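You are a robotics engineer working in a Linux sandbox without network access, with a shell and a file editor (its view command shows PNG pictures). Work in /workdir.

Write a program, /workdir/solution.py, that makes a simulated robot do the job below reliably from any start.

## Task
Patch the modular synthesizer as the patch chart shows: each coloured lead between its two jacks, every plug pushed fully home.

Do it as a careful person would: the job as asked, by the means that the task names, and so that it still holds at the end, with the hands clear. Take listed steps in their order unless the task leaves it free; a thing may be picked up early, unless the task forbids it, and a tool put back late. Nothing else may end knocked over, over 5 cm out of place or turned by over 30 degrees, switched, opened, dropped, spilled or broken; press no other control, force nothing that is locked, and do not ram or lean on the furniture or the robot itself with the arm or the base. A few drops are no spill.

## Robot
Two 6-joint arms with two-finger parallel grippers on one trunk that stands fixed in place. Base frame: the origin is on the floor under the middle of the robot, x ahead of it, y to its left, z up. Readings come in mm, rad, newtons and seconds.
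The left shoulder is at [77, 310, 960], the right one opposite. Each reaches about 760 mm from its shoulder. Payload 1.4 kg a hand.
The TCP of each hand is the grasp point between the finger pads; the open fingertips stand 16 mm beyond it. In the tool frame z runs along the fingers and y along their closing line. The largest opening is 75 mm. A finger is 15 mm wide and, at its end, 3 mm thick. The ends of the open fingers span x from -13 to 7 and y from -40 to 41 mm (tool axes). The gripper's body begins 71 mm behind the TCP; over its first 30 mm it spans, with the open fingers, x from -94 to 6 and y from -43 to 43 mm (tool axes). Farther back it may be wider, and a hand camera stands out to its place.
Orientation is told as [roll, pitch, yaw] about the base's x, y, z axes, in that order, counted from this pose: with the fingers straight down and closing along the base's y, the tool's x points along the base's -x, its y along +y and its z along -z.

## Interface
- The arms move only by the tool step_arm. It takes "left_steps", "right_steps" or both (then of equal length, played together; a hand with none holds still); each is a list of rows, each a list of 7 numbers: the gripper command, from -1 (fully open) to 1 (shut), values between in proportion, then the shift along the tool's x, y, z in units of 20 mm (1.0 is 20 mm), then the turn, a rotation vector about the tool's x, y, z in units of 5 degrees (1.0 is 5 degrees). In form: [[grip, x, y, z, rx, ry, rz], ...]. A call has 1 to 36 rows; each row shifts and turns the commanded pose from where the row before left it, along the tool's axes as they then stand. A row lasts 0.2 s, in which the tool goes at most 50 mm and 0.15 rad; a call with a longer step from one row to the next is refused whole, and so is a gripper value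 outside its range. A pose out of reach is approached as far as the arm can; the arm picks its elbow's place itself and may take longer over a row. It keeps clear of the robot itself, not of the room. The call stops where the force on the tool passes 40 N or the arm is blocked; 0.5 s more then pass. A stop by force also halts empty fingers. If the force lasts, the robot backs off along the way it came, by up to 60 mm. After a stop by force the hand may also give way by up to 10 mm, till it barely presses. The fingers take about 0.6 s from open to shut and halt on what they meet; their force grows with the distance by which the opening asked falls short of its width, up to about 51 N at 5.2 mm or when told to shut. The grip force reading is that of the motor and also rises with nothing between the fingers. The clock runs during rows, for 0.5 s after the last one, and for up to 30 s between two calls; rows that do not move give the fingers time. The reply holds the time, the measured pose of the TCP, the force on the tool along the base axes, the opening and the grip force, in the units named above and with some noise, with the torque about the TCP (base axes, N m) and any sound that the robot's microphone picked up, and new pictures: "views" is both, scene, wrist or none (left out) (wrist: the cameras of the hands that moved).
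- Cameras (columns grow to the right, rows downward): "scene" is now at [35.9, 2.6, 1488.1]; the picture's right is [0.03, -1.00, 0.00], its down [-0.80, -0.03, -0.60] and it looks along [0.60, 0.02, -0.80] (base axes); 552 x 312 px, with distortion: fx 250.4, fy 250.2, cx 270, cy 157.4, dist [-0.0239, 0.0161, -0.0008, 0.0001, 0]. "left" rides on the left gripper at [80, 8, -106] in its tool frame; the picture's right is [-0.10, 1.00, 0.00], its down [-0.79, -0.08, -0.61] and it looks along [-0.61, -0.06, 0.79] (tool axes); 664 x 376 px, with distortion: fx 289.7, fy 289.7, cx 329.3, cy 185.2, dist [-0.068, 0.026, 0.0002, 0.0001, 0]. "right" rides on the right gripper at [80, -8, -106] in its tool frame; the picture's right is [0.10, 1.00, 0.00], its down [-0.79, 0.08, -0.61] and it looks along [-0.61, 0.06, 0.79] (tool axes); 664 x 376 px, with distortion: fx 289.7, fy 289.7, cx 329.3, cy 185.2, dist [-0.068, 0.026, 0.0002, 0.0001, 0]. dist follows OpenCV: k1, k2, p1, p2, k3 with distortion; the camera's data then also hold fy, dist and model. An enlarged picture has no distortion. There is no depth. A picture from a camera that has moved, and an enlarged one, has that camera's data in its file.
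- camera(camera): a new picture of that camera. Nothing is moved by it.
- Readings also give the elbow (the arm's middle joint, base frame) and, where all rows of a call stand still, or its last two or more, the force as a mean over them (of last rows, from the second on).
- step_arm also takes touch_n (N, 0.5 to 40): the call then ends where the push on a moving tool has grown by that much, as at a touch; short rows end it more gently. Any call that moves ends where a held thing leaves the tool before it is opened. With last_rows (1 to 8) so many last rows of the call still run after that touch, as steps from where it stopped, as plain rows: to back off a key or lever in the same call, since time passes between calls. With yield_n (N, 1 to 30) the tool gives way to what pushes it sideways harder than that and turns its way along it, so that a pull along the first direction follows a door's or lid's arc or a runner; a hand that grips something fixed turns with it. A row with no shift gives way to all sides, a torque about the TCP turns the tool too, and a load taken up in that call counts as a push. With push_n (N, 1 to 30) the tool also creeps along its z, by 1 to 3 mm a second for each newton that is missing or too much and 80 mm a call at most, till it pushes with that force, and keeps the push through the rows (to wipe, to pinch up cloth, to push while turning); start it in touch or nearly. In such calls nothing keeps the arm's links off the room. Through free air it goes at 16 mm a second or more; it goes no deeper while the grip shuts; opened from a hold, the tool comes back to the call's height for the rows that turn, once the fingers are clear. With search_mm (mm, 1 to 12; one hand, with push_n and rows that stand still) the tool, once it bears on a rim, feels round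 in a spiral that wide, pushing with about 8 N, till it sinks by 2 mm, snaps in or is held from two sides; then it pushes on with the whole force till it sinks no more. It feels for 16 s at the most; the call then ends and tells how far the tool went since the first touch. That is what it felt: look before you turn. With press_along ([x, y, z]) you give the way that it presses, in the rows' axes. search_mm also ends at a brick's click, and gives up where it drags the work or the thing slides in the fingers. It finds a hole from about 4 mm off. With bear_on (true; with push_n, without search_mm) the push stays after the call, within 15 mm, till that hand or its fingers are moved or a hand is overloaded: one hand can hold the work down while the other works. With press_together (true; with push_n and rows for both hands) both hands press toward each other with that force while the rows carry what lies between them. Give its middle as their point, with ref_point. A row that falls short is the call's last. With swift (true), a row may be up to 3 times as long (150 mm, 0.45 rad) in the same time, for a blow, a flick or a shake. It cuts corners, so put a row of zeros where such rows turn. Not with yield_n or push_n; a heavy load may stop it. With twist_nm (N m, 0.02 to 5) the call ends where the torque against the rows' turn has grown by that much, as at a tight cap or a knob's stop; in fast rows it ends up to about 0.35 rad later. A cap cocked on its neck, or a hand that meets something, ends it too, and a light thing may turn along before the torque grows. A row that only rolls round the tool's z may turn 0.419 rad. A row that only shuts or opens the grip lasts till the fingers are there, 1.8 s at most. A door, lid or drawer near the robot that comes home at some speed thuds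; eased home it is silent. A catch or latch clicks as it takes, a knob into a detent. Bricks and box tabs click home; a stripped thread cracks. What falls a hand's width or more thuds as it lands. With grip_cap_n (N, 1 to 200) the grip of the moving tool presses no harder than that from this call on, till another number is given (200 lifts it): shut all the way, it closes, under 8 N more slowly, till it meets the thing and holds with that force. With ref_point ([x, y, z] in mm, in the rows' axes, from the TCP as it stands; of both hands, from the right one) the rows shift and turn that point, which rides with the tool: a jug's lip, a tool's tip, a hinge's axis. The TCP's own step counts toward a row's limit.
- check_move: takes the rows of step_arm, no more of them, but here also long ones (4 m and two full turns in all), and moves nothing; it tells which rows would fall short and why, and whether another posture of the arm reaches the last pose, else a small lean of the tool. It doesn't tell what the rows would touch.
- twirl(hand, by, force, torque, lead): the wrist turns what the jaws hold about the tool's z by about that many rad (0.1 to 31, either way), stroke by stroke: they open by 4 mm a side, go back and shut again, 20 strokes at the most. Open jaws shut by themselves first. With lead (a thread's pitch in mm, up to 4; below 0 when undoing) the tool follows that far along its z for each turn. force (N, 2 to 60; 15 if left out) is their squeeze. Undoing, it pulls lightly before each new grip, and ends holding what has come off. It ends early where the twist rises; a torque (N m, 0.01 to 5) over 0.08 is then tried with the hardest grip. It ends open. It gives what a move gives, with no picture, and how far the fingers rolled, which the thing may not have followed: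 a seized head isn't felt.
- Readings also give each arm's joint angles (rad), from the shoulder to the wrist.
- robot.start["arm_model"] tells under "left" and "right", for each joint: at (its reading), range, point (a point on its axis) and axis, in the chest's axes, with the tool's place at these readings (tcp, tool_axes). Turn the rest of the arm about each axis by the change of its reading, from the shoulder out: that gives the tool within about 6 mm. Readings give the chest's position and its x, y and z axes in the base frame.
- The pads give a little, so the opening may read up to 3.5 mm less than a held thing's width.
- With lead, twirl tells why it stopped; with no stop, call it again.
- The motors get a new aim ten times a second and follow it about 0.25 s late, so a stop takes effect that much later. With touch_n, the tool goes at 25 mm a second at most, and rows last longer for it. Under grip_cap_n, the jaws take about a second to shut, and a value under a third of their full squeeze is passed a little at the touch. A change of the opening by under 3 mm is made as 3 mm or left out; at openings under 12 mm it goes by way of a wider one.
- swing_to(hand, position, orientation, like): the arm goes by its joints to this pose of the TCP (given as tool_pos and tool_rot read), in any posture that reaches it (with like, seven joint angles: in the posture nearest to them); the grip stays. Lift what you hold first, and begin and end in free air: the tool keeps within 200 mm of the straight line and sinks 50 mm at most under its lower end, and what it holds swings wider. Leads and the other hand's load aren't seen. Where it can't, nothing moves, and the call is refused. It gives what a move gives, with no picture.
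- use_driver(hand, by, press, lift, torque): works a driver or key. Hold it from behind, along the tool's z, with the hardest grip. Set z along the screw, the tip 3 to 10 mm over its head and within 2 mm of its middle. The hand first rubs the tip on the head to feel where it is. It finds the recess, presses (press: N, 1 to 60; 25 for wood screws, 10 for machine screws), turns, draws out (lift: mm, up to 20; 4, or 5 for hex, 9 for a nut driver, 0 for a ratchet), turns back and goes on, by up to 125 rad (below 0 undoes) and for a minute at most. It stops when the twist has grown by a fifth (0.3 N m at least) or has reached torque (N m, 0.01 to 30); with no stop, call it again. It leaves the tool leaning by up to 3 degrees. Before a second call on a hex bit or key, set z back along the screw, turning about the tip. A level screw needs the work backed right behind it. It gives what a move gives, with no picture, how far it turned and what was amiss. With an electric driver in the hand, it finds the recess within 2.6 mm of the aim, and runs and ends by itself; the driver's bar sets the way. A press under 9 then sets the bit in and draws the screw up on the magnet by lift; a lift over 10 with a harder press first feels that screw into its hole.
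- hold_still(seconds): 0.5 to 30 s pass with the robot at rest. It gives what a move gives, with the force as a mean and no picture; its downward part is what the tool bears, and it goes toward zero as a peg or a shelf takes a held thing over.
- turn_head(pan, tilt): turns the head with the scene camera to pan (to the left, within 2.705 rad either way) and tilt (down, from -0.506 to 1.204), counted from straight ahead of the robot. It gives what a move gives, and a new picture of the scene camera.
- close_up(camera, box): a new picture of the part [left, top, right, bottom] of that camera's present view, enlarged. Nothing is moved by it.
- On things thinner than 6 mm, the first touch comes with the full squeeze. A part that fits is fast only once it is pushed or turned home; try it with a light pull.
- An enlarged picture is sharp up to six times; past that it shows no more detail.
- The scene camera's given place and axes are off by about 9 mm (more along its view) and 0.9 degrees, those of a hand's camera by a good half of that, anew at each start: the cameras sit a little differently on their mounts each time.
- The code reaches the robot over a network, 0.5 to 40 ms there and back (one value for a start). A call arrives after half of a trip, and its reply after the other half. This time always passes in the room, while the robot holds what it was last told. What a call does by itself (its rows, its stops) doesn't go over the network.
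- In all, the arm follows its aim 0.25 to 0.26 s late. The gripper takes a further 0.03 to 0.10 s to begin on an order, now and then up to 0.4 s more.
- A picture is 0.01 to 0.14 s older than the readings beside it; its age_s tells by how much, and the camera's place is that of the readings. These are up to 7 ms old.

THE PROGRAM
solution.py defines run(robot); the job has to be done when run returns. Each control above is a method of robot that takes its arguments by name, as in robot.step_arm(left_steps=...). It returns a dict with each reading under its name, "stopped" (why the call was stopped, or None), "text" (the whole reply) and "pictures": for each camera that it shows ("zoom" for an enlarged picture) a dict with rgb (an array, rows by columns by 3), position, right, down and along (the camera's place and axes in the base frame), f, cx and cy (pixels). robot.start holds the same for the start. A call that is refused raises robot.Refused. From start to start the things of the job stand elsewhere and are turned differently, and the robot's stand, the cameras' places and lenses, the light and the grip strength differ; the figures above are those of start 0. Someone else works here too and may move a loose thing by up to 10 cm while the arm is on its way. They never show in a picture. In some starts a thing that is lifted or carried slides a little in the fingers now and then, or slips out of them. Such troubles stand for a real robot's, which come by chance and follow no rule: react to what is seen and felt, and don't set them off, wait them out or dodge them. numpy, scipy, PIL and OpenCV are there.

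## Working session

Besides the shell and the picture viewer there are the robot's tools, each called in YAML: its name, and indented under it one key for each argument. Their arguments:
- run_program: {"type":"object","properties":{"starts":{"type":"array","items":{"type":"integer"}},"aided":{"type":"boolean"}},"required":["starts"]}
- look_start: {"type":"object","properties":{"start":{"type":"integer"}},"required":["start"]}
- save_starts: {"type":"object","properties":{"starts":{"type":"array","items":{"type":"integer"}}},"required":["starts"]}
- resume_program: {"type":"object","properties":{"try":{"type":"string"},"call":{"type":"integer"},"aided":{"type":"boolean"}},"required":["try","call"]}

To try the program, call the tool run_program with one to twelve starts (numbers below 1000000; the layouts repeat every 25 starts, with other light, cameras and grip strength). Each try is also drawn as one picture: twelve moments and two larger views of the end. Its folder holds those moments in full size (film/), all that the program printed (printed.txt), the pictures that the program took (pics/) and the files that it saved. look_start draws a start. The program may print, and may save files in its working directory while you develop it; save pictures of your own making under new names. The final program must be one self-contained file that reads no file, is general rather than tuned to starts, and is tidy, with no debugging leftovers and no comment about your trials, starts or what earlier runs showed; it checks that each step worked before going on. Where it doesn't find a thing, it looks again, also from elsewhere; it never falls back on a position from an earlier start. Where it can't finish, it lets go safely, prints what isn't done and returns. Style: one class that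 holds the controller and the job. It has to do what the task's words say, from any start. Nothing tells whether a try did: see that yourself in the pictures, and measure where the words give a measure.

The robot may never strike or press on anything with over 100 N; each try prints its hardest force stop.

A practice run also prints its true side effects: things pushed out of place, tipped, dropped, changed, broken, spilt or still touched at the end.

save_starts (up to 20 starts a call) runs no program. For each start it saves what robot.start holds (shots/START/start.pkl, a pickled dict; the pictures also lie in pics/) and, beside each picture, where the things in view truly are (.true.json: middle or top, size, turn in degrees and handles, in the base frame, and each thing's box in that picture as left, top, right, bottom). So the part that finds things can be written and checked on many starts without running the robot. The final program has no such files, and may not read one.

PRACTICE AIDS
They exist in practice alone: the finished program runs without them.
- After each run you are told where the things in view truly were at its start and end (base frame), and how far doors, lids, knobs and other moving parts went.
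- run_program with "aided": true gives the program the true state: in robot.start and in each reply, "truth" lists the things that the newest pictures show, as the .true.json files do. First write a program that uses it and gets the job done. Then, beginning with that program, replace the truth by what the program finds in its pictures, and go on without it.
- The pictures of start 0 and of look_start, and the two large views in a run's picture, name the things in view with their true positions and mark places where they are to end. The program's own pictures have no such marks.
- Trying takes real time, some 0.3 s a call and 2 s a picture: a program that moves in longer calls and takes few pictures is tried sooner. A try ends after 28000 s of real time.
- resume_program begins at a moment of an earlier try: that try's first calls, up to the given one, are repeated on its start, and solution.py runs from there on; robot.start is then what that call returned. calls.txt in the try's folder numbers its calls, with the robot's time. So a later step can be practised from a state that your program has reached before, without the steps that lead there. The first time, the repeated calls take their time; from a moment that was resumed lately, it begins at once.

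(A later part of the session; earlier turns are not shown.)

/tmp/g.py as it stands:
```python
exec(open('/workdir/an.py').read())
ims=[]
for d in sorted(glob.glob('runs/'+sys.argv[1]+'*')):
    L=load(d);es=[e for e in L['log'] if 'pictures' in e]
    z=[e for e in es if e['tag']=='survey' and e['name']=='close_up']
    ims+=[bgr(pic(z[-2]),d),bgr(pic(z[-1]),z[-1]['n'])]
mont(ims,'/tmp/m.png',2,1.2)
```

run_program:
  starts: [0,6,10,21]
  aided: true

```text
start 0: the program ran to its end; ended at 439 s after 385 calls; force stops 0; side effects: none; picture: runs/022_start0/film.png
truly, at the start (base frame, mm): red patch lead middle [625.0, 25.0, 752.0]; patch plug middle [710.0, 47.0, 755.0], turned -90.0 degrees; patch plug middle [710.0, 3.0, 755.0], turned -90.0 degrees; yellow patch lead middle [625.0, 115.0, 752.0]; patch plug middle [710.0, 137.0, 755.0], turned -90.0 degrees; patch plug middle [710.0, 93.0, 755.0], turned -90.0 degrees; green patch lead middle [625.0, -155.0, 752.0]; patch plug middle [710.0, -133.0, 755.0], turned -90.0 degrees; patch plug middle [710.0, -177.0, 755.0], turned -90.0 degrees; blue patch lead middle [625.0, -65.0, 752.0]; patch plug middle [710.0, -43.0, 755.0], turned -90.0 degrees; patch plug middle [710.0, -87.0, 755.0], turned -90.0 degrees; modular synthesizer middle [492.0, -20.0, 791.0], turned -90.0 degrees; synthesizer work board middle [535.0, -20.0, 744.0], turned -90.0 degrees
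truly, at the end (base frame, mm): red patch lead middle [669.0, 20.0, 752.0]; patch plug middle [755.0, 48.0, 755.0], turned -88.0 degrees; patch plug middle [753.0, -3.0, 755.0], turned -85.0 degrees; yellow patch lead middle [434.0, 68.0, 779.0]; patch plug middle [520.0, 51.0, 783.0], turned 89.0 degrees; patch plug middle [519.0, 84.0, 783.0], turned 89.0 degrees; green patch lead middle [446.0, -62.0, 776.0]; patch plug middle [519.0, -15.0, 783.0], turned 90.0 degrees; patch plug middle [518.0, -114.0, 783.0], turned 88.0 degrees; blue patch lead middle [440.0, -112.0, 778.0]; patch plug middle [518.0, -81.0, 783.0], turned 89.0 degrees; patch plug middle [517.0, -147.0, 783.0], turned 89.0 degrees
  3.2] w11.1 miss[-0.7 -0.9 -1.3]
[366 t415]   synth by right [-0.3  0.3 -1. ] [ 0.  -0.2  0.1] pin [ -6.  -48.6  31. ] [-31.5 -48.6  31. ] hd0 pitch-0.1 TRUE [-33.2 -49.3  31. ] hd0 tilt91 err [1.7 0.7 0. ]
[367 t416]    ease r tip[-36.2 -50.9  23.3] lag[-1.2 -1.8  0.6] w11.1 miss[2.  1.2 2.4]
[368 t416]   synth by right [ 1. -2. -1.] [-0.   0.3 -0.1] pin [ -6.9 -48.4  26.2] [-32.4 -48.5  26.2] hd0 pitch-0.0 TRUE [-34.2 -49.3  26. ] hd0 tilt90 err [1.7 0.8 0.2]
[369 t417]    ease r tip[-32.9 -51.8  25.1] lag[-0.8 -1.  -0.1] w11.1 miss[ 0.2 -0.2  1. ]
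[370 t417]   synth by right [ 1.1 -2.1 -1.1] [-0.  -0.3 -0.2] pin [ -3.4 -49.3  28.4] [-28.9 -49.4  28.5] hd0 pitch0.2 TRUE [-30.1 -50.3  28. ] hd0 tilt91 err [1.2 0.8 0.5]
[371 t420]    press 11
[372 t420]   synth by right [-0.4  0.  -0.6] [-0.   0.1  0.1] pin [  9.5 -49.7  29.9] [-15.9 -49.5  29.3] hd-0 pitch-1.3 TRUE [-17.1 -50.   29. ] hd-1 tilt92 err [1.2 0.5 0.3]
[373 t421]  -> 4.456680770893147
[374 t422]    jaws 24 r tip[-21.1 -51.2  25.9] lag[-0.1 -1.3 -0.6] w24.1
[375 t423] SEAT right 6 4.456680770893147
[377 t427]   synth by right [ 1.5 -0.3 -0.5] [-0.2 -0.1  0. ] 
[378 t428]    ease r tip[-18.4 -50.3  41.7] lag[ 0.3 -0.5  4.2] w24.1 miss[2.4 0.5 0.9] | l tip[25.7  9.8 76. ] lag[2.3 2.2 1.8] w0.0 miss[1.3 0.7 2. ]
[379 t429]    ease r tip[-15.4 -48.7  27.3] lag[-1.4  0.5  1. ] w24.1 miss[-0.6 -1.1  1.4] | l tip[27.9 10.  73.8] lag[ 2.2 -0.   8.6] w0.0 miss[-0.9  0.5 -6.8]
[380 t430]    jaws 0 r tip[-14.7 -50.1  28.2] lag[-0.7 -0.9  1.9] w11.1
    > 381 heard: snap
[381 t434]    stroke 29.0 4.5 True r tip[ -8.3 -51.5  28.8] lag[ 3.8 -1.3  0.5] w11.1[-1.3, -1.0, 0.5] | l tip[28.8 11.7 75.5] lag[0.6 2.  4.4] w0.0[5.8, -2.5, 0.6]
[382 t435]    jaws 24 r tip[ -8.4 -51.3  28.8] lag[ 3.7 -1.1  0.5] w23.9
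[382 t435]  -> None
[385 t439] SURVEY True synth [ 4.86 -1.65] 2.1 true (array([531.01, -31.27]), np.float64(-1.0))
    jack 1 gap 2.2 True  TRUE [-14. 115.  30.] hd-1 tilt90 err [0.3 0.5 0. ]
    jack 2 gap -0.8 True  TRUE [-12.4  82.1  30. ] hd-1 tilt90 err [1.8 0.4 0. ]
    jack 4 gap -1.0 True  TRUE [-12.3  16.1  30. ] hd0 tilt90 err [1.8 0.4 0. ]
    jack 7 gap -1.2 True  TRUE [-11.6 -82.9  30. ] hd-2 tilt90 err [1.3 0.4 0. ]
    jack 6 gap 0.6 True  TRUE [-12.1 -50.   30. ] hd-1 tilt91 err [0.1 0.5 0. ]
    jack 8 gap -1.2 True  TRUE [ -12. -116.   30.] hd-1 tilt90 err [1.7 0.5 0. ]
Not done: the red plug is not home in jack 1 from the left
Not done: the red plug is not home in jack 6 from the left

start 6: the program ran to its end; ended at 576 s after 411 calls; force stops 5, the hardest at 40 N; side effects: none; picture: runs/022_start6/film.png
truly, at the start (base frame, mm): red patch lead middle [625.0, 125.0, 752.0]; patch plug middle [710.0, 147.0, 755.0], turned -90.0 degrees; patch plug middle [710.0, 103.0, 755.0], turned -90.0 degrees; yellow patch lead middle [625.0, 215.0, 752.0]; patch plug middle [710.0, 237.0, 755.0], turned -90.0 degrees; patch plug middle [710.0, 193.0, 755.0], turned -90.0 degrees; green patch lead middle [625.0, -55.0, 752.0]; patch plug middle [710.0, -33.0, 755.0], turned -90.0 degrees; patch plug middle [710.0, -77.0, 755.0], turned -90.0 degrees; blue patch lead middle [625.0, 35.0, 752.0]; patch plug middle [710.0, 57.0, 755.0], turned -90.0 degrees; patch plug middle [710.0, 13.0, 755.0], turned -90.0 degrees; modular synthesizer middle [492.0, 80.0, 791.0], turned -90.0 degrees; synthesizer work board middle [535.0, 80.0, 744.0], turned -90.0 degrees
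truly, at the end (base frame, mm): red patch lead middle [362.0, 243.0, 764.0]; patch plug middle [461.0, 229.0, 782.0], turned 90.0 degrees; patch plug middle [418.0, 313.0, 747.0], turned 118.0 degrees; yellow patch lead middle [378.0, 177.0, 779.0]; patch plug middle [463.0, 163.0, 783.0], turned 91.0 degrees; patch plug middle [462.0, 196.0, 783.0], turned 90.0 degrees; green patch lead middle [390.0, 48.0, 777.0]; patch plug middle [463.0, 97.0, 783.0], turned 91.0 degrees; patch plug middle [463.0, -2.0, 783.0], turned 89.0 degrees; blue patch lead middle [387.0, 1.0, 778.0]; patch plug middle [464.0, 31.0, 783.0], turned 91.0 degrees; patch plug middle [464.0, -35.0, 783.0], turned 90.0 degrees; modular synthesizer middle [517.0, 81.0, 791.0], turned -90.0 degrees
lag[0. 0. 0.] w10.9[-1.6, -0.9, -3.8] | r tip[31.2 79.9 75.9] lag[0. 0. 0.] w0.0[0.5, -0.7, 0.4]
[394 t554]    jaws 24 l tip[ -4.4 153.2  30.7] lag[1.  1.6 1.5] w24.1
[394 t554]  -> None
[399 t559] SURVEY True synth [25.29  0.66] 0.4 true (array([476.,  81.]), np.float64(0.0))
    jack 0 gap 2.7 False  TRUE [-16. 148.  29.] hd1 tilt91 err [1.8 0.5 1. ]
    jack 1 gap 0.8 True  TRUE [-13. 115.  30.] hd0 tilt90 err [0.7 0.5 0. ]
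    jack 2 gap 1.0 True  TRUE [-13.  82.  30.] hd1 tilt90 err [0.5 0.5 0. ]
    jack 4 gap -1.2 True  TRUE [-13.  16.  30.] hd1 tilt90 err [2.7 0.5 0. ]
    jack 7 gap 0.7 True  TRUE [-12. -83.  30.] hd-1 tilt90 err [-0.2  0.5  0. ]
    jack 6 gap 1.1 True  TRUE [-12. -50.  30.] hd1 tilt90 err [-0.6  0.5  0. ]
    jack 8 gap -1.2 True  TRUE [ -12. -116.   30.] hd0 tilt90 err [1.7 0.5 0. ]
[399 t559] SEAT left 0 2.712495004442019
[401 t564]   synth by left [-0.5 -0.9 -1. ] [-0.1  0.1 -0.1] 
[402 t566]    ease l tip[-16.5 148.   39.3] lag[3.1 0.8 2.5] w24.1 miss[ 0.6 -0.3  2.5] | r tip[24.8 72.7 73. ] lag[ 0.2 -0.7  6.2] w0.0 miss[2.1 0.8 5. ]
[403 t566]    ease l tip[-18.3 147.9  26.3] lag[0.8 0.4 1. ] w24.1 miss[ 2.3 -0.1  1.4] | r tip[28.4 73.1 72.2] lag[ 0.5  0.1 11.5] w0.0 miss[-1.4  0.4 -5.2]
[404 t567]    jaws 0 l tip[-18.4 147.6  26.3] lag[0.7 0.2 1. ] w11.2
    > 405 heard: snap
    > 405 stopped in row 9 (right hand): the arm was blocked (hand on something outside); the commanded pose is now the measured one
    STOPPED 405 stopped in row 9 (right hand): the arm was blocked (hand on something outside); the commanded pose is now the measured one
[405 t570]    stroke 29 2.7 False l tip[-17.4 149.9  26.8] lag[0. 0. 0.] w10.9[-1.4, -0.8, -1.4] | r tip[26.2 75.  72.7] lag[0. 0. 0.] w0.0[-12.2, -9.4, 0.6]
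[406 t570]    jaws 24 l tip[-16.8 150.3  27.2] lag[0.5 0.4 0.4] w24.1
[406 t570]  -> None
[411 t576] SURVEY True synth [25.23  0.78] 0.4 true (array([475.,  81.]), np.float64(0.0))
    jack 0 gap 1.9 True  TRUE [-14. 148.  29.] hd0 tilt92 err [0.6 0.5 1. ]
    jack 1 gap 0.7 True  TRUE [-13. 115.  30.] hd0 tilt90 err [0.8 0.5 0. ]
    jack 2 gap 0.5 True  TRUE [-12.  82.  30.] hd1 tilt90 err [-0.   0.5  0. ]
    jack 4 gap -1.4 True  TRUE [-12.  16.  30.] hd1 tilt90 err [1.9 0.5 0. ]
    jack 7 gap -1.4 True  TRUE [-12. -83.  30.] hd-1 tilt90 err [1.9 0.5 0. ]
    jack 6 gap 1.0 True  TRUE [-11. -50.  30.] hd1 tilt90 err [-1.5  0.5  0. ]
    jack 8 gap -1.2 True  TRUE [ -11. -116.   30.] hd0 tilt90 err [0.7 0.5 0. ]
stopped early

start 10: the program ran to its end; ended at 389 s after 285 calls; force stops 0; side effects: none; picture: runs/022_start10/film.png
truly, at the start (base frame, mm): red patch lead middle [625.0, 75.0, 752.0]; patch plug middle [710.0, 97.0, 755.0], turned -90.0 degrees; patch plug middle [710.0, 53.0, 755.0], turned -90.0 degrees; yellow patch lead middle [625.0, 165.0, 752.0]; patch plug middle [710.0, 187.0, 755.0], turned -90.0 degrees; patch plug middle [710.0, 143.0, 755.0], turned -90.0 degrees; green patch lead middle [625.0, -105.0, 752.0]; patch plug middle [710.0, -83.0, 755.0], turned -90.0 degrees; patch plug middle [710.0, -127.0, 755.0], turned -90.0 degrees; blue patch lead middle [625.0, -15.0, 752.0]; patch plug middle [710.0, 7.0, 755.0], turned -90.0 degrees; patch plug middle [710.0, -37.0, 755.0], turned -90.0 degrees; modular synthesizer middle [492.0, 30.0, 791.0], turned -90.0 degrees; synthesizer work board middle [535.0, 30.0, 744.0], turned -90.0 degrees
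truly, at the end (base frame, mm): red patch lead middle [632.0, 72.0, 752.0]; patch plug middle [719.0, 97.0, 755.0], turned -89.0 degrees; patch plug middle [716.0, 52.0, 755.0], turned -87.0 degrees; yellow patch lead middle [427.0, 159.0, 778.0]; patch plug middle [506.0, 123.0, 782.0], turned 76.0 degrees; patch plug middle [514.0, 156.0, 782.0], turned 76.0 degrees; green patch lead middle [408.0, 29.0, 775.0]; patch plug middle [491.0, 59.0, 783.0], turned 77.0 degrees; patch plug middle [467.0, -37.0, 782.0], turned 75.0 degrees; blue patch lead middle [392.0, -18.0, 776.0]; patch plug middle [475.0, -5.0, 782.0], turned 76.0 degrees; patch plug middle [459.0, -69.0, 782.0], turned 76.0 degrees
5]   synth by right [ 2.3 -1.7 -0.4] [-0.1 -1.  -0.3] pin [ -9.5 -49.2  29.1] [-35.  -49.3  29.5] hd0 pitch1.0 TRUE [-35.2 -50.2  28. ] hd-14 tilt91 err [0.1 0.8 1.5]
[267 t366]    ease r tip[-29.7 -51.2  28.3] lag[-1.4  0.8  1. ] w11.0 miss[-1.4 -0.  -0.4]
[268 t366]   synth by right [ 1.9 -1.7 -1.1] [-0.1 -0.8 -0.2] pin [ -2.  -49.1  31.2] [-27.5 -49.2  31.5] hd0 pitch0.7 TRUE [-28.1 -49.4  30. ] hd-14 tilt91 err [0.6 0.3 1.5]
[269 t367]    ease r tip[-29.1 -51.3  28.3] lag[-0.6  1.4  3.4] w11.0 miss[-0.7 -0.1 -1.1]
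[270 t367]   synth by right [ 1.9 -1.4 -0.6] [-0.  -0.9 -0.1] pin [ -1.3 -49.5  30.6] [-26.8 -49.5  31. ] hd0 pitch0.8 TRUE [-26.9 -50.2  30. ] hd-15 tilt91 err [0.1 0.6 1. ]
[271 t370]    press 11
[272 t370]   synth by right [-0.4  0.2 -0.4] [-0.  -0.8  0. ] pin [  8.6 -48.8  29.9] [-16.9 -48.6  29.7] hd-0 pitch-0.4 TRUE [-16.7 -49.7  29. ] hd-15 tilt92 err [-0.1  1.1  0.7]
[273 t371]  -> 5.367839465382964
[274 t372]    jaws 24 r tip[-20.5 -48.7  27.4] lag[0.6 0.1 0.1] w24.0
[275 t373] SEAT right 6 5.367839465382964
[277 t377]   synth by right [ 0.8 -0.2  0.7] [-0.  -0.8 -0.1] 
[278 t378]    ease r tip[-20.  -51.7  41.6] lag[-1.  -0.3  2.8] w24.0 miss[2.4 1.5 1.8] | l tip[25.7 11.7 78.8] lag[1.5 2.3 5.5] w0.0 miss[ 0.9 -1.4 -0.8]
[279 t379]    ease r tip[-17.  -50.2  28.9] lag[-1.2 -0.2  2.3] w24.0 miss[-0.9  0.8  0.6] | l tip[29.1 10.6 72. ] lag[ 3.7  1.9 10.7] w0.0 miss[-1.9  0.4 -5. ]
[280 t380]    jaws 0 r tip[-16.6 -50.9  28.5] lag[-0.8 -0.9  2. ] w11.0
    > 281 heard: snap
[281 t384]    stroke 29 5.4 True r tip[ -9.8 -51.1  28.8] lag[ 3.4 -0.2  0.2] w11.0[0.9, 4.0, -0.7] | l tip[30.4 10.3 73.2] lag[ 1.2 -0.2  3.8] w0.0[8.2, -1.2, 1.1]
[282 t385]    jaws 24 r tip[-10.6 -50.1  28.3] lag[ 2.7  0.7 -0.2] w24.0
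[282 t385]  -> None
[285 t388] SURVEY True synth [48.69 10.41] -13.7 true (array([498.25,  40.16]), np.float64(-14.0))
    jack 1 gap 1.1 True  TRUE [-12.7 116.2  29. ] hd-14 tilt91 err [ 0.2 -0.7  1. ]
    jack 2 gap 0.5 True  TRUE [-12.5  82.3  29. ] hd-14 tilt91 err [0.6 0.2 1. ]
    jack 4 gap 0.7 True  TRUE [-11.6  16.5  30. ] hd-13 tilt91 err [-0.6 -0.   0. ]
    jack 7 gap 0.7 True  TRUE [-11.7 -82.4  29. ] hd-15 tilt91 err [-0.5 -0.1  1. ]
    jack 6 gap 0.7 True  TRUE [-11.6 -49.4  29. ] hd-14 tilt92 err [-0.6 -0.1  1. ]
    jack 8 gap -1.3 True  TRUE [ -11.7 -115.4   29. ] hd-14 tilt91 err [ 1.4 -0.1  1. ]
Not done: the red plug is not home in jack 1 from the left
Not done: the red plug is not home in jack 6 from the left

start 21: the program ran to its end; ended at 574 s after 469 calls; force stops 0; side effects: none; picture: runs/022_start21/film.png
truly, at the start (base frame, mm): red patch lead middle [625.0, -75.0, 752.0]; patch plug middle [710.0, -53.0, 755.0], turned -90.0 degrees; patch plug middle [710.0, -97.0, 755.0], turned -90.0 degrees; yellow patch lead middle [625.0, 15.0, 752.0]; patch plug middle [710.0, 37.0, 755.0], turned -90.0 degrees; patch plug middle [710.0, -7.0, 755.0], turned -90.0 degrees; green patch lead middle [625.0, -255.0, 752.0]; patch plug middle [710.0, -233.0, 755.0], turned -90.0 degrees; patch plug middle [710.0, -277.0, 755.0], turned -90.0 degrees; blue patch lead middle [625.0, -165.0, 752.0]; patch plug middle [710.0, -143.0, 755.0], turned -90.0 degrees; patch plug middle [710.0, -187.0, 755.0], turned -90.0 degrees; modular synthesizer middle [492.0, -120.0, 791.0], turned -90.0 degrees; synthesizer work board middle [535.0, -120.0, 744.0], turned -90.0 degrees
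truly, at the end (base frame, mm): red patch lead middle [314.0, -335.0, 745.0]; patch plug middle [403.0, -366.0, 746.0], turned 85.0 degrees; patch plug middle [394.0, -302.0, 756.0], turned 88.0 degrees; yellow patch lead middle [370.0, -27.0, 779.0]; patch plug middle [455.0, -48.0, 783.0], turned 87.0 degrees; patch plug middle [456.0, -15.0, 783.0], turned 87.0 degrees; green patch lead middle [377.0, -157.0, 769.0]; patch plug middle [451.0, -114.0, 783.0], turned 88.0 degrees; patch plug middle [446.0, -213.0, 783.0], turned 86.0 degrees; blue patch lead middle [364.0, -206.0, 768.0]; patch plug middle [442.0, -246.0, 783.0], turned 88.0 degrees; patch plug middle [448.0, -180.0, 783.0], turned 87.0 degrees; modular synthesizer middle [505.0, -133.0, 791.0], turned -93.0 degrees
 1.3] | l tip[26.3 10.9 76.5] lag[-0.1  0.8  3.8] w0.0 miss[ 0.6 -0.4  1.4]
[452 t539]    ease r tip[-13.1 -46.7  27.4] lag[ 0.5 -1.7  1.1] w24.1 miss[ 0.1 -0.7  0.2] | l tip[29.4  8.1 71.5] lag[ 2.1 -1.7  8.2] w0.0 miss[-2.2  2.3 -4.3]
[453 t540]    jaws 0 r tip[-13.3 -46.5  27. ] lag[ 0.2 -1.4  0.7] w11.2
    > 454 heard: snap
[454 t544]    stroke 29.0 3.2 True r tip[ -9.4 -48.2  26.9] lag[ 2.7 -1.7 -0.3] w10.9[1.2, -0.6, -0.1] | l tip[26.6  3.  70.9] lag[-3.1 -4.9  2.6] w0.0[-9.0, 6.3, 0.7]
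[455 t545]    jaws 24 r tip[ -9.7 -48.4  27. ] lag[ 2.4 -1.9 -0.2] w24.1
[455 t545]  -> None
[458 t549] SURVEY True synth [ 5.92 -3.6 ] 2.3 true (array([ 463.06, -130.8 ]), np.float64(-3.0))
    jack 1 gap 1.6 True  TRUE [-13.1 115.3  30. ] hd-3 tilt90 err [0.1 0.2 0. ]
    jack 2 gap -1.1 True  TRUE [-12.4  82.3  30. ] hd-3 tilt90 err [2.  0.2 0. ]
    jack 4 gap -1.0 True  TRUE [-12.9  16.1  30. ] hd-2 tilt90 err [2.4 0.4 0. ]
    jack 7 gap -1.4 True  TRUE [-12.7 -83.   30. ] hd-4 tilt90 err [2.6 0.5 0. ]
    jack 6 gap 0.4 True  TRUE [-12.5 -49.9  30. ] hd-3 tilt90 err [0.6 0.4 0. ]
    jack 8 gap 1.0 True  TRUE [ -15.  -116.1   30. ] hd-2 tilt91 err [2.5 0.6 0. ]
[458 t549] LAY_LEAD red right [213.0, 47.0, -1.0, 54.0, 48.0] 54 57.0 False
[458 t549]   spot (-95.0, np.float64(-170.0))
[460 t554]   cable [678.08 -80.1  763.76]
[461 t555]    ease r tip[212.6  49.5  15.1] lag[ 1.8 -3.   4.7] w54.1 miss[-0.1  1.8 -2.4]
[462 t556]    ease r tip[217.1  52.6  -0.1] lag[ 3.4 -1.6  6.6] w54.1 miss[-4.4 -1.1 -5.1]
[463 t560]    jaws 0 r tip[217.6  53.5  -1.1] lag[ 4.  -0.8  5.6] w2.4
[466 t571]    jaws 22 r tip[ -94.9 -171.3    2.4] lag[ 0.1 -1.4  0.2] w22.4
[466 t571]  -> None
[469 t573] SURVEY True synth [ 6.01 -3.56] 2.3 true (array([ 463.06, -130.8 ]), np.float64(-3.0))
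    jack 1 gap 1.5 True  TRUE [-13.1 115.3  30. ] hd-3 tilt90 err [0.2 0.2 0. ]
    jack 2 gap -1.3 True  TRUE [-12.4  82.3  30. ] hd-3 tilt90 err [2.2 0.2 0. ]
    jack 4 gap -1.0 True  TRUE [-12.9  16.1  30. ] hd-2 tilt90 err [2.4 0.4 0. ]
    jack 7 gap -1.4 True  TRUE [-12.7 -83.   30. ] hd-4 tilt90 err [2.6 0.5 0. ]
    jack 6 gap 0.3 True  TRUE [-12.5 -49.9  30. ] hd-3 tilt90 err [0.7 0.4 0. ]
    jack 8 gap 1.2 True  TRUE [ -15.  -116.1   30. ] hd-2 tilt91 err [2.3 0.6 0. ]
     red [ -46.5 -237.1   -7. ] hd-4 pitch-0.0 TRUE [ -47.7 -238.    -7. ] hd-5 tilt91 err [1.1 0.9 0. ]
     red [ -58.5 -174.4    2. ] hd-4 pitch-0.0 TRUE [ -60.  -174.6    3. ] hd-2 tilt93 err [ 1.5  0.2 -1. ]
stopped early
```

```bash
cd /workdir && python3 /tmp/t.py 022; grep -h SURVEY runs/022_start0/printed.txt; echo; grep -h SURVEY runs/022_start6/printed.txt; echo;  grep -h SURVEY runs/022_start10/printed.txt; echo;  grep -h SURVEY runs/022_start21/printed.txt
```

```text
== /workdir/runs/022_start0

22 t20 LAY_LEAD yellow left [213.0, 156.0, -2.0, -30.0, 39.0] 42 67.0 False..
33 t42 TAKE_PLUG yellow left [-48.0, 173.0, 18.0, -0.0, 180.0].. -> True START 2 h... -> 7.486
52 t62 SEAT left 2 7.48609020046991.. S23/7.5 <59 heard: snap> S26/2.1
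63 t81 TAKE_PLUG yellow left [-72.0, 242.0, 9.0, 60.0, 180.0].. -> True START 1 h.... h.... h... h
109 t123 TAKE_PLUG yellow left [-157.0, 203.0, 9.0, 78.0, 180.0]... -> True START 1 h.. -> 5.799
127 t144 SEAT left 1 5.799467732531156.. S26/5.8 <134 heard: snap> S29/3.3
138 t166 LAY_LEAD green right [212.0, -114.0, -2.0, 30.0, 42.0] 42 67.0 False..
149 t188 TAKE_PLUG green right [-47.0, -160.0, 18.0, -0.0, 180.0].. -> True START 7 h...... -> 6.057
174 t209 SEAT right 7 6.057363106407083.. <180 heard: snap> S29/6.1
184 t225 TAKE_PLUG green right [-63.0, -282.0, 9.0, -84.0, 180.0].. -> True START 4 h... -> 4.736
203 t245 SEAT right 4 4.736092117518336.. <209 heard: snap> S29/4.7
213 t261 LAY_LEAD blue right [161.0, -37.0, -1.0, 60.0, 48.0] 54 87.0 False..
224 t285 TAKE_PLUG blue right [-45.0, -171.0, 18.0, -6.0, 180.0].. -> True START 8 h.... h.... h.... h.... -> 6.977
278 t328 SEAT right 8 6.977612932790716 SURVEYFAIL
290 t338 SEAT right 8 7.595565462609159.. <296  8 (left hand):  blocked > S29/7.6 <297  8 (left hand):  blocked > S32/-5.3
303 t357 SEAT right 8 3.9833757531466176.. <309 heard: snap> <309  8 (left hand):  blocked > S29/4.0
315 t374 TAKE_PLUG blue right [-142.0, -239.0, 9.0, -84.0, 180.0].. -> True START 6 h...... h....... h... h... -> 4.456
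375 t423 SEAT right 6 4.456680770893147.. <381 heard: snap> S29/4.5
Not done: the red plug is not home in jack 1 from the left
Not done: the red plug is not home in jack 6 from the left
== /workdir/runs/022_start10

22 t20 LAY_LEAD green right [211.0, -156.0, -2.0, 30.0, 33.0] 42 67.0 False..
33 t44 TAKE_PLUG green right [-40.0, -170.0, 18.0, -0.0, 180.0].. -> True START 7 h..... h.. -> 5.893
63 t72 SEAT right 7 5.893056787205316.. S23/5.9 <70 heard: snap> S26/0.8
74 t90 TAKE_PLUG green right [-65.0, -241.0, 9.0, -54.0, 180.0].. -> True START 4 h.. -> 2.949
91 t110 SEAT right 4 2.9498778364493994.. <97 heard: snap> S26/2.9
101 t125 LAY_LEAD yellow left [211.0, 154.0, -2.0, -30.0, 33.0] 42 67.0 False..
112 t148 TAKE_PLUG yellow left [-42.0, 171.0, 18.0, -0.0, 180.0].. -> True START 2 h... -> 8.505
135 t175 SEAT left 2 8.505133186274257.. S26/8.5 S29/4.0 <143 heard: snap> S32/3.2
149 t200 TAKE_PLUG yellow left [-98.0, 235.0, 9.0, 60.0, 180.0].. -> True START 1 h... h... -> 6.770
181 t238 SEAT left 1 6.770510794909088.. S29/6.8 <188 left hand out of reach, approached as far as the arm can>
194 t257 SEAT left 1 2.741685447836403.. <200 heard: snap> S29/2.7
204 t277 LAY_LEAD blue right [191.0, -30.0, -2.0, 54.0, 45.0] 54 57.0 False..
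215 t301 TAKE_PLUG blue right [-38.0, -166.0, 18.0, -12.0, 180.0].. -> True START 8 h... -> 5.745
234 t321 SEAT right 8 5.745775365751943.. <240 heard: snap> S29/5.7
244 t336 LAY_LEAD blue right [-83.0, -220.0, -3.0, -54.0, 24.0] 32 67.0 False..
255 t352 TAKE_PLUG blue right [-31.0, -184.0, 18.0, -30.0, 180.0]... -> True START 6 h... -> 5.367
275 t373 SEAT right 6 5.367839465382964.. <281 heard: snap> S29/5.4
Not done: the red plug is not home in jack 1 from the left
Not done: the red plug is not home in jack 6 from the left
== /workdir/runs/022_start21

22 t20 LAY_LEAD green right [214.0, -157.0, -2.0, 30.0, 36.0] 42 67.0 False..
33 t42 TAKE_PLUG green right [-48.0, -171.0, 18.0, -0.0, 180.0].. -> True START 7 h.. -> 5.759
50 t60 SEAT right 7 5.759328005105825.. <56 heard: snap> S23/5.8
60 t76 TAKE_PLUG green right [-65.0, -246.0, 9.0, -60.0, 180.0].. -> True START 4 h.. -> 4.628
77 t96 SEAT right 4 4.628592099954641.. <83 heard: snap> S23/4.6
87 t111 LAY_LEAD yellow left [209.0, 156.0, -2.0, -30.0, 42.0] 42 67.0 False..
98 t134 TAKE_PLUG yellow right [-41.0, 170.0, 18.0, -0.0, 180.0].. -> True START 2 h.. -> 5.518
115 t154 SEAT right 2 5.518115954589268.. <121 heard: snap> S23/5.5
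125 t169 TAKE_PLUG yellow right [-60.0, 244.0, 9.0, 54.0, 180.0].. -> True START 1 h.. -> 7.413
144 t193 SEAT left 1 8.272225678717746.. S23/8.3 S26/3.6 <152 heard: snap> S29/3.0
156 t216 LAY_LEAD blue right [219.0, -60.0, -2.0, 54.0, 45.0] 54 57.0 False..
167 t239 TAKE_PLUG blue right [-39.0, -170.0, 18.0, -0.0, 180.0].. -> True START 8 h.... h... h
202 t270 TAKE_PLUG blue right [-118.0, -227.0, 9.0, -18.0, 180.0].. -> True START 8 h...... h.. -> 6.745
234 t299 SEAT right 8 6.745505393062777.. <240 heard: snap> S29/6.7
246 t317 LAY_LEAD blue right [-70.0, -102.0, -3.0, -54.0, 24.0] 32 67.0 False..
257 t335 LAY_LEAD blue right [-40.0, -131.0, -2.0, 12.0, 30.0] 32 67.0 False.. SURVEYFAIL
279 t362 LAY_LEAD blue right [-116.0, -64.0, -3.0, -6.0, 24.0] 32 107.0 False <282 right hand out of reach, approached as far as the arm ca>. <283 right hand out of reach, approached as far as the arm ca>.
289 t374 LAY_LEAD blue right [-76.0, -62.0, -3.0, -0.0, 24.0] 32 67.0 False..
300 t389 TAKE_PLUG blue right [-47.0, -39.0, 18.0, 12.0, 180.0].. -> True START 6 h....... heldNone SURVEYFAIL
348 t428 TAKE_PLUG blue right [-64.0, -20.0, 18.0, 42.0, 180.0] plug None! -> False
354 t437 TAKE_PLUG blue right [-64.0, -20.0, 18.0, 42.0, 180.0] plug None! -> False
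360 t445 LAY_LEAD blue right [-105.0, -70.0, -3.0, 30.0, 24.0] 32 67.0 False cable None!
366 t452 LAY_LEAD blue right [-110.0, -76.0, -3.0, 18.0, 24.0] 32 77.0 False..
375 t464 TAKE_PLUG blue right [-49.0, -30.0, 18.0, 24.0, 180.0].. -> True START 6 h...... h.... h....... h... -> 5.594
437 t511 SEAT right 6 5.594385267370525.. S29/5.6 S32/-0.3
448 t532 SEAT right 6 3.1997900245772257.. <454 heard: snap> S29/3.2
458 t549 LAY_LEAD red right [213.0, 47.0, -1.0, 54.0, 48.0] 54 57.0 False..
stopped early
== /workdir/runs/022_start6

22 t20 LAY_LEAD yellow left [210.0, 156.0, -2.0, -30.0, 27.0] 42 67.0 False..
33 t42 TAKE_PLUG yellow left [-32.0, 171.0, 18.0, -0.0, 180.0]... -> True START 2 h.. -> 6.433
51 t60 SEAT left 2 6.433000654328623.. S23/6.4 S26/3.8 S29/1.8
63 t84 SEAT left 2 2.1891279347793784.. <69 heard: snap> S23/2.2
73 t100 LAY_LEAD yellow left [-92.0, 188.0, -3.0, 48.0, 24.0] 32 67.0 False..
84 t115 TAKE_PLUG yellow left [-29.0, 146.0, 18.0, 12.0, 180.0]... -> True START 1 h..... -> 6.690
108 t136 SEAT left 1 6.690470398217922.. <114 heard: snap> S23/6.7
118 t152 LAY_LEAD green right [213.0, -152.0, -2.0, 30.0, 42.0] 42 67.0 False..
129 t176 TAKE_PLUG green left [-44.0, -167.0, 18.0, -0.0, 180.0].. -> True START 7 h.... -> 5.838
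150 t196 SEAT left 7 5.838841974706421.. <156 heard: snap> S23/5.8
160 t211 TAKE_PLUG green left [-59.0, -249.0, 9.0, -60.0, 180.0].. -> True START 4 h... -> 6.038
179 t233 SEAT left 4 6.038578381559837.. <185 heard: snap> S23/6.0
189 t247 LAY_LEAD red left [195.0, 69.0, -2.0, -60.0, 33.0] 54 77.0 False..
198 t262 LAY_LEAD red left [156.0, 72.0, -3.0, -0.0, 18.0] 32 117.0 False cable None!
204 t270 LAY_LEAD red left [215.0, 70.0, -2.0, -54.0, 36.0] 54 57.0 False..
213 t285 LAY_LEAD red left [216.0, 25.0, -2.0, -54.0, 36.0] 54 57.0 False <214  17 (left hand): the force on the tool passed its limit > <216  15 (left hand):  blocked; >
220 t298 LAY_LEAD red left [195.0, 69.0, -2.0, -60.0, 33.0] 54 77.0 False..
229 t312 LAY_LEAD red left [151.0, 66.0, -3.0, -12.0, 18.0] 32 117.0 False cable None!
235 t321 LAY_LEAD blue right [199.0, -62.0, -1.0, 54.0, 48.0] 54 77.0 False..
246 t345 TAKE_PLUG blue left [-45.0, -168.0, 18.0, -0.0, 180.0].. -> True START 8 h.... -> 5.831
269 t369 SEAT right 8 8.944357091176812.. S23/8.9 S26/4.2 S29/3.2 <278 heard: snap> S32/3.1
282 t396 TAKE_PLUG blue left [-92.0, -238.0, 9.0, -60.0, 180.0].. -> True START 6 h.. -> 6.072
299 t416 SEAT left 6 6.0727748018719705.. <305 heard: snap> S29/6.1
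309 t431 LAY_LEAD red left [153.0, 61.0, -3.0, -0.0, 18.0] 32 107.0 False cable None!
315 t440 LAY_LEAD red left [203.0, 56.0, -2.0, -54.0, 33.0] 54 57.0 False cable None!
321 t448 LAY_LEAD red left [205.0, 12.0, -2.0, -54.0, 36.0] 54 57.0 False..
330 t463 LAY_LEAD red left [154.0, 61.0, -3.0, -0.0, 18.0] 32 107.0 False cable None! <334  4 (left hand): the force on the tool passed its limit a> <335  3 (left hand): the force on the tool passed its limit a> <336  3 (left hand): the force on the tool passed its limit a>
340 t474 LAY_LEAD red left [204.0, 57.0, -2.0, -54.0, 39.0] 54 57.0 False..
351 t496 TAKE_PLUG red left [-27.0, 169.0, 18.0, -0.0, 180.0]... -> True START 0 h.. -> 9.517
373 t521 SEAT left 0 9.517907984668968.. <379  9 (right hand):  blocked > S29/9.5 <380  8 (right hand):  blocked > S32/7.8 <381  8 (right hand):  blocked > S35/8.1
387 t541 SEAT left 0 6.677281142226377.. <393  14 (left hand): the force on the tool passed its limit > S29/6.7
399 t559 SEAT left 0 2.712495004442019.. <405 heard: snap> <405  9 (right hand):  blocked > S29/2.7
stopped early
[22 t20] SURVEY True synth [ 0.08 -0.08] -0.0 true (array([450., -20.]), np.float64(0.0))
[33 t42] SURVEY True synth [-0.01 -0.1 ] -0.0 true (array([451., -20.]), np.float64(0.0))
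[63 t81] SURVEY True synth [3.18 1.88] -1.3 true (array([454.01, -18.27]), np.float64(-1.0))
[109 t123] SURVEY True synth [37.81 11.39] -14.2 true (array([488.25,  -8.84]), np.float64(-14.0))
[138 t166] SURVEY True synth [44.99 13.19] -16.8 true (array([495.84,  -6.72]), np.float64(-17.0))
[149 t188] SURVEY True synth [45.04 13.21] -16.8 true (array([495.84,  -6.72]), np.float64(-17.0))
[184 t225] SURVEY True synth [50.16  8.42] -14.3 true (array([500.25, -11.84]), np.float64(-14.0))
[213 t261] SURVEY True synth [50.04  8.44] -14.3 true (array([500.25, -11.84]), np.float64(-14.0))
[224 t285] SURVEY True synth [50.05  8.5 ] -14.2 true (array([500.25, -11.84]), np.float64(-14.0))
[286 t336] SURVEY False synth [79.76 -7.84] -3.5 true (array([526.06, -29.8 ]), np.float64(-3.0))
[290 t338] SURVEY True synth [-0.03 -0.  ] 0.0 true (array([526.06, -29.8 ]), np.float64(-3.0))
[303 t357] SURVEY True synth [ 4.39 -1.5 ] 1.9 true (array([531.01, -31.27]), np.float64(-1.0))
[315 t374] SURVEY True synth [ 4.44 -1.61] 2.1 true (array([531.01, -31.27]), np.float64(-1.0))
[385 t439] SURVEY True synth [ 4.86 -1.65] 2.1 true (array([531.01, -31.27]), np.float64(-1.0))

[22 t20] SURVEY True synth [ 0.05 -0.  ] -0.0 true (array([450.,  80.]), np.float64(0.0))
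[33 t42] SURVEY True synth [ 0.04 -0.04] -0.0 true (array([451.,  80.]), np.float64(0.0))
[63 t84] SURVEY True synth [0.11 0.23] -0.1 true (array([451.,  80.]), np.float64(0.0))
[73 t100] SURVEY True synth [-0.02  0.25] -0.1 true (array([450.,  80.]), np.float64(0.0))
[84 t115] SURVEY True synth [0.02 0.22] -0.1 true (array([450.,  80.]), np.float64(0.0))
[118 t152] SURVEY True synth [4.26 2.41] -1.7 true (array([455.03,  82.47]), np.float64(-2.0))
[129 t176] SURVEY True synth [4.2  2.38] -1.7 true (array([455.03,  82.47]), np.float64(-2.0))
[160 t211] SURVEY True synth [4.27 2.29] -1.6 true (array([455.03,  82.47]), np.float64(-2.0))
[189 t247] SURVEY True synth [4.28 2.29] -1.7 true (array([455.03,  82.47]), np.float64(-2.0))
[198 t262] SURVEY True synth [4.4 2.3] -1.6 true (array([455.03,  82.47]), np.float64(-2.0))
[204 t270] SURVEY True synth [4.43 2.31] -1.6 true (array([455.03,  82.47]), np.float64(-2.0))
[213 t285] SURVEY True synth [4.36 2.32] -1.6 true (array([455.03,  82.47]), np.float64(-2.0))
[220 t298] SURVEY True synth [4.37 2.31] -1.6 true (array([455.03,  82.47]), np.float64(-2.0))
[229 t312] SURVEY True synth [4.4 2.3] -1.6 true (array([455.03,  82.47]), np.float64(-2.0))
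[235 t321] SURVEY True synth [4.35 2.28] -1.6 true (array([455.03,  82.47]), np.float64(-2.0))
[246 t345] SURVEY True synth [4.29 2.33] -1.6 true (array([455.03,  82.47]), np.float64(-2.0))
[269 t369] SURVEY True synth [11.76 -1.37] 1.1 true (array([462.01,  78.27]), np.float64(1.0))
[282 t396] SURVEY True synth [17.49 -4.02] 3.5 true (array([468.06,  75.8 ]), np.float64(3.0))
[309 t431] SURVEY True synth [17.51 -4.01] 3.5 true (array([468.06,  75.8 ]), np.float64(3.0))
[315 t440] SURVEY True synth [17.46 -4.03] 3.5 true (array([468.06,  75.8 ]), np.float64(3.0))
[321 t448] SURVEY True synth [17.48 -4.03] 3.5 true (array([468.06,  75.8 ]), np.float64(3.0))
[330 t463] SURVEY True synth [17.43 -4.05] 3.5 true (array([468.06,  75.8 ]), np.float64(3.0))
[340 t474] SURVEY True synth [17.44 -4.02] 3.5 true (array([468.06,  75.8 ]), np.float64(3.0))
[351 t496] SURVEY True synth [17.46 -4.03] 3.5 true (array([468.06,  75.8 ]), np.float64(3.0))
[387 t541] SURVEY True synth [20.69 -1.06] 2.2 true (array([471.03,  78.53]), np.float64(2.0))
[399 t559] SURVEY True synth [25.29  0.66] 0.4 true (array([476.,  81.]), np.float64(0.0))
[411 t576] SURVEY True synth [25.23  0.78] 0.4 true (array([475.,  81.]), np.float64(0.0))

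[22 t20] SURVEY True synth [-0.1 -0. ] -0.0 true (array([450.,  30.]), np.float64(0.0))
[33 t44] SURVEY True synth [-0.13  0.05] -0.0 true (array([451.,  30.]), np.float64(0.0))
[74 t90] SURVEY True synth [ 2.93 -1.61] 1.2 true (array([453.01,  28.27]), np.float64(1.0))
[101 t125] SURVEY True synth [ 2.94 -1.63] 1.2 true (array([453.01,  28.27]), np.float64(1.0))
[112 t148] SURVEY True synth [ 2.92 -1.62] 1.2 true (array([453.01,  28.27]), np.float64(1.0))
[149 t200] SURVEY True synth [18.97  5.55] -4.7 true (array([469.16,  35.66]), np.float64(-5.0))
[194 t257] SURVEY True synth [41.96 11.98] -12.9 true (array([492.08,  42.45]), np.float64(-13.0))
[204 t277] SURVEY True synth [46.62 11.46] -14.6 true (array([496.43,  41.87]), np.float64(-15.0))
[215 t301] SURVEY True synth [46.76 11.43] -14.5 true (array([496.43,  41.87]), np.float64(-15.0))
[244 t336] SURVEY True synth [47.68 10.85] -14.1 true (array([497.25,  41.16]), np.float64(-14.0))
[255 t352] SURVEY True synth [47.79 10.77] -14.0 true (array([497.25,  41.16]), np.float64(-14.0))
[285 t388] SURVEY True synth [48.69 10.41] -13.7 true (array([498.25,  40.16]), np.float64(-14.0))

[22 t20] SURVEY True synth [0.13 0.01] -0.0 true (array([ 450., -120.]), np.float64(0.0))
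[33 t42] SURVEY True synth [0.03 0.06] -0.0 true (array([ 451., -120.]), np.float64(0.0))
[60 t76] SURVEY True synth [ 0.72 -0.48] 0.3 true (array([ 451., -120.]), np.float64(0.0))
[87 t111] SURVEY True synth [ 0.78 -0.5 ] 0.3 true (array([ 451., -120.]), np.float64(0.0))
[98 t134] SURVEY True synth [ 0.78 -0.55] 0.3 true (array([ 451., -120.]), np.float64(0.0))
[125 t169] SURVEY True synth [1.86 0.19] -0.2 true (array([ 452., -120.]), np.float64(0.0))
[144 t193] SURVEY True synth [7.4  2.78] -2.2 true (array([ 458.03, -117.53]), np.float64(-2.0))
[156 t216] SURVEY True synth [7.31 3.14] -2.3 true (array([ 458.03, -117.53]), np.float64(-2.0))
[167 t239] SURVEY True synth [7.45 3.08] -2.3 true (array([ 458.03, -117.53]), np.float64(-2.0))
[202 t270] SURVEY True synth [36.66 -7.95] 8.9 true (array([ 487.52, -127.57]), np.float64(9.0))
[246 t317] SURVEY True synth [61.41 -7.22] 14.3 true (array([ 511.25, -127.16]), np.float64(14.0))
[257 t335] SURVEY True synth [61.52 -7.15] 14.2 true (array([ 511.25, -127.16]), np.float64(14.0))
[271 t357] SURVEY False synth [-13.56   7.74] -12.8 true (array([ 436.25, -111.84]), np.float64(-14.0))
[279 t362] SURVEY True synth [0.21 0.14] -0.0 true (array([ 436.25, -111.84]), np.float64(-14.0))
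[289 t374] SURVEY True synth [0.13 0.13] -0.0 true (array([ 436.25, -111.84]), np.float64(-14.0))
[300 t389] SURVEY True synth [0.08 0.17] -0.0 true (array([ 436.25, -111.84]), np.float64(-14.0))
[332 t418] SURVEY False synth [ 26.48 -11.72] 10.6 true (array([ 457.16, -127.34]), np.float64(-5.0))
[348 t428] SURVEY True synth [0.06 0.03] -0.0 true (array([ 457.16, -127.34]), np.float64(-5.0))
[354 t437] SURVEY True synth [-0.02  0.08] -0.0 true (array([ 457.16, -127.34]), np.float64(-5.0))
[360 t445] SURVEY True synth [0.1  0.07] -0.0 true (array([ 457.16, -127.34]), np.float64(-5.0))
[366 t452] SURVEY True synth [-0.05  0.1 ] -0.0 true (array([ 457.16, -127.34]), np.float64(-5.0))
[375 t464] SURVEY True synth [0.16 0.09] -0.0 true (array([ 457.16, -127.34]), np.float64(-5.0))
[448 t532] SURVEY True synth [ 6.15 -3.43] 2.3 true (array([ 463.06, -130.8 ]), np.float64(-3.0))
[458 t549] SURVEY True synth [ 5.92 -3.6 ] 2.3 true (array([ 463.06, -130.8 ]), np.float64(-3.0))
[469 t573] SURVEY True synth [ 6.01 -3.56] 2.3 true (array([ 463.06, -130.8 ]), np.float64(-3.0))
```

```bash
cd /workdir && python3 /tmp/g.py 022
```

```text
(no output)
```

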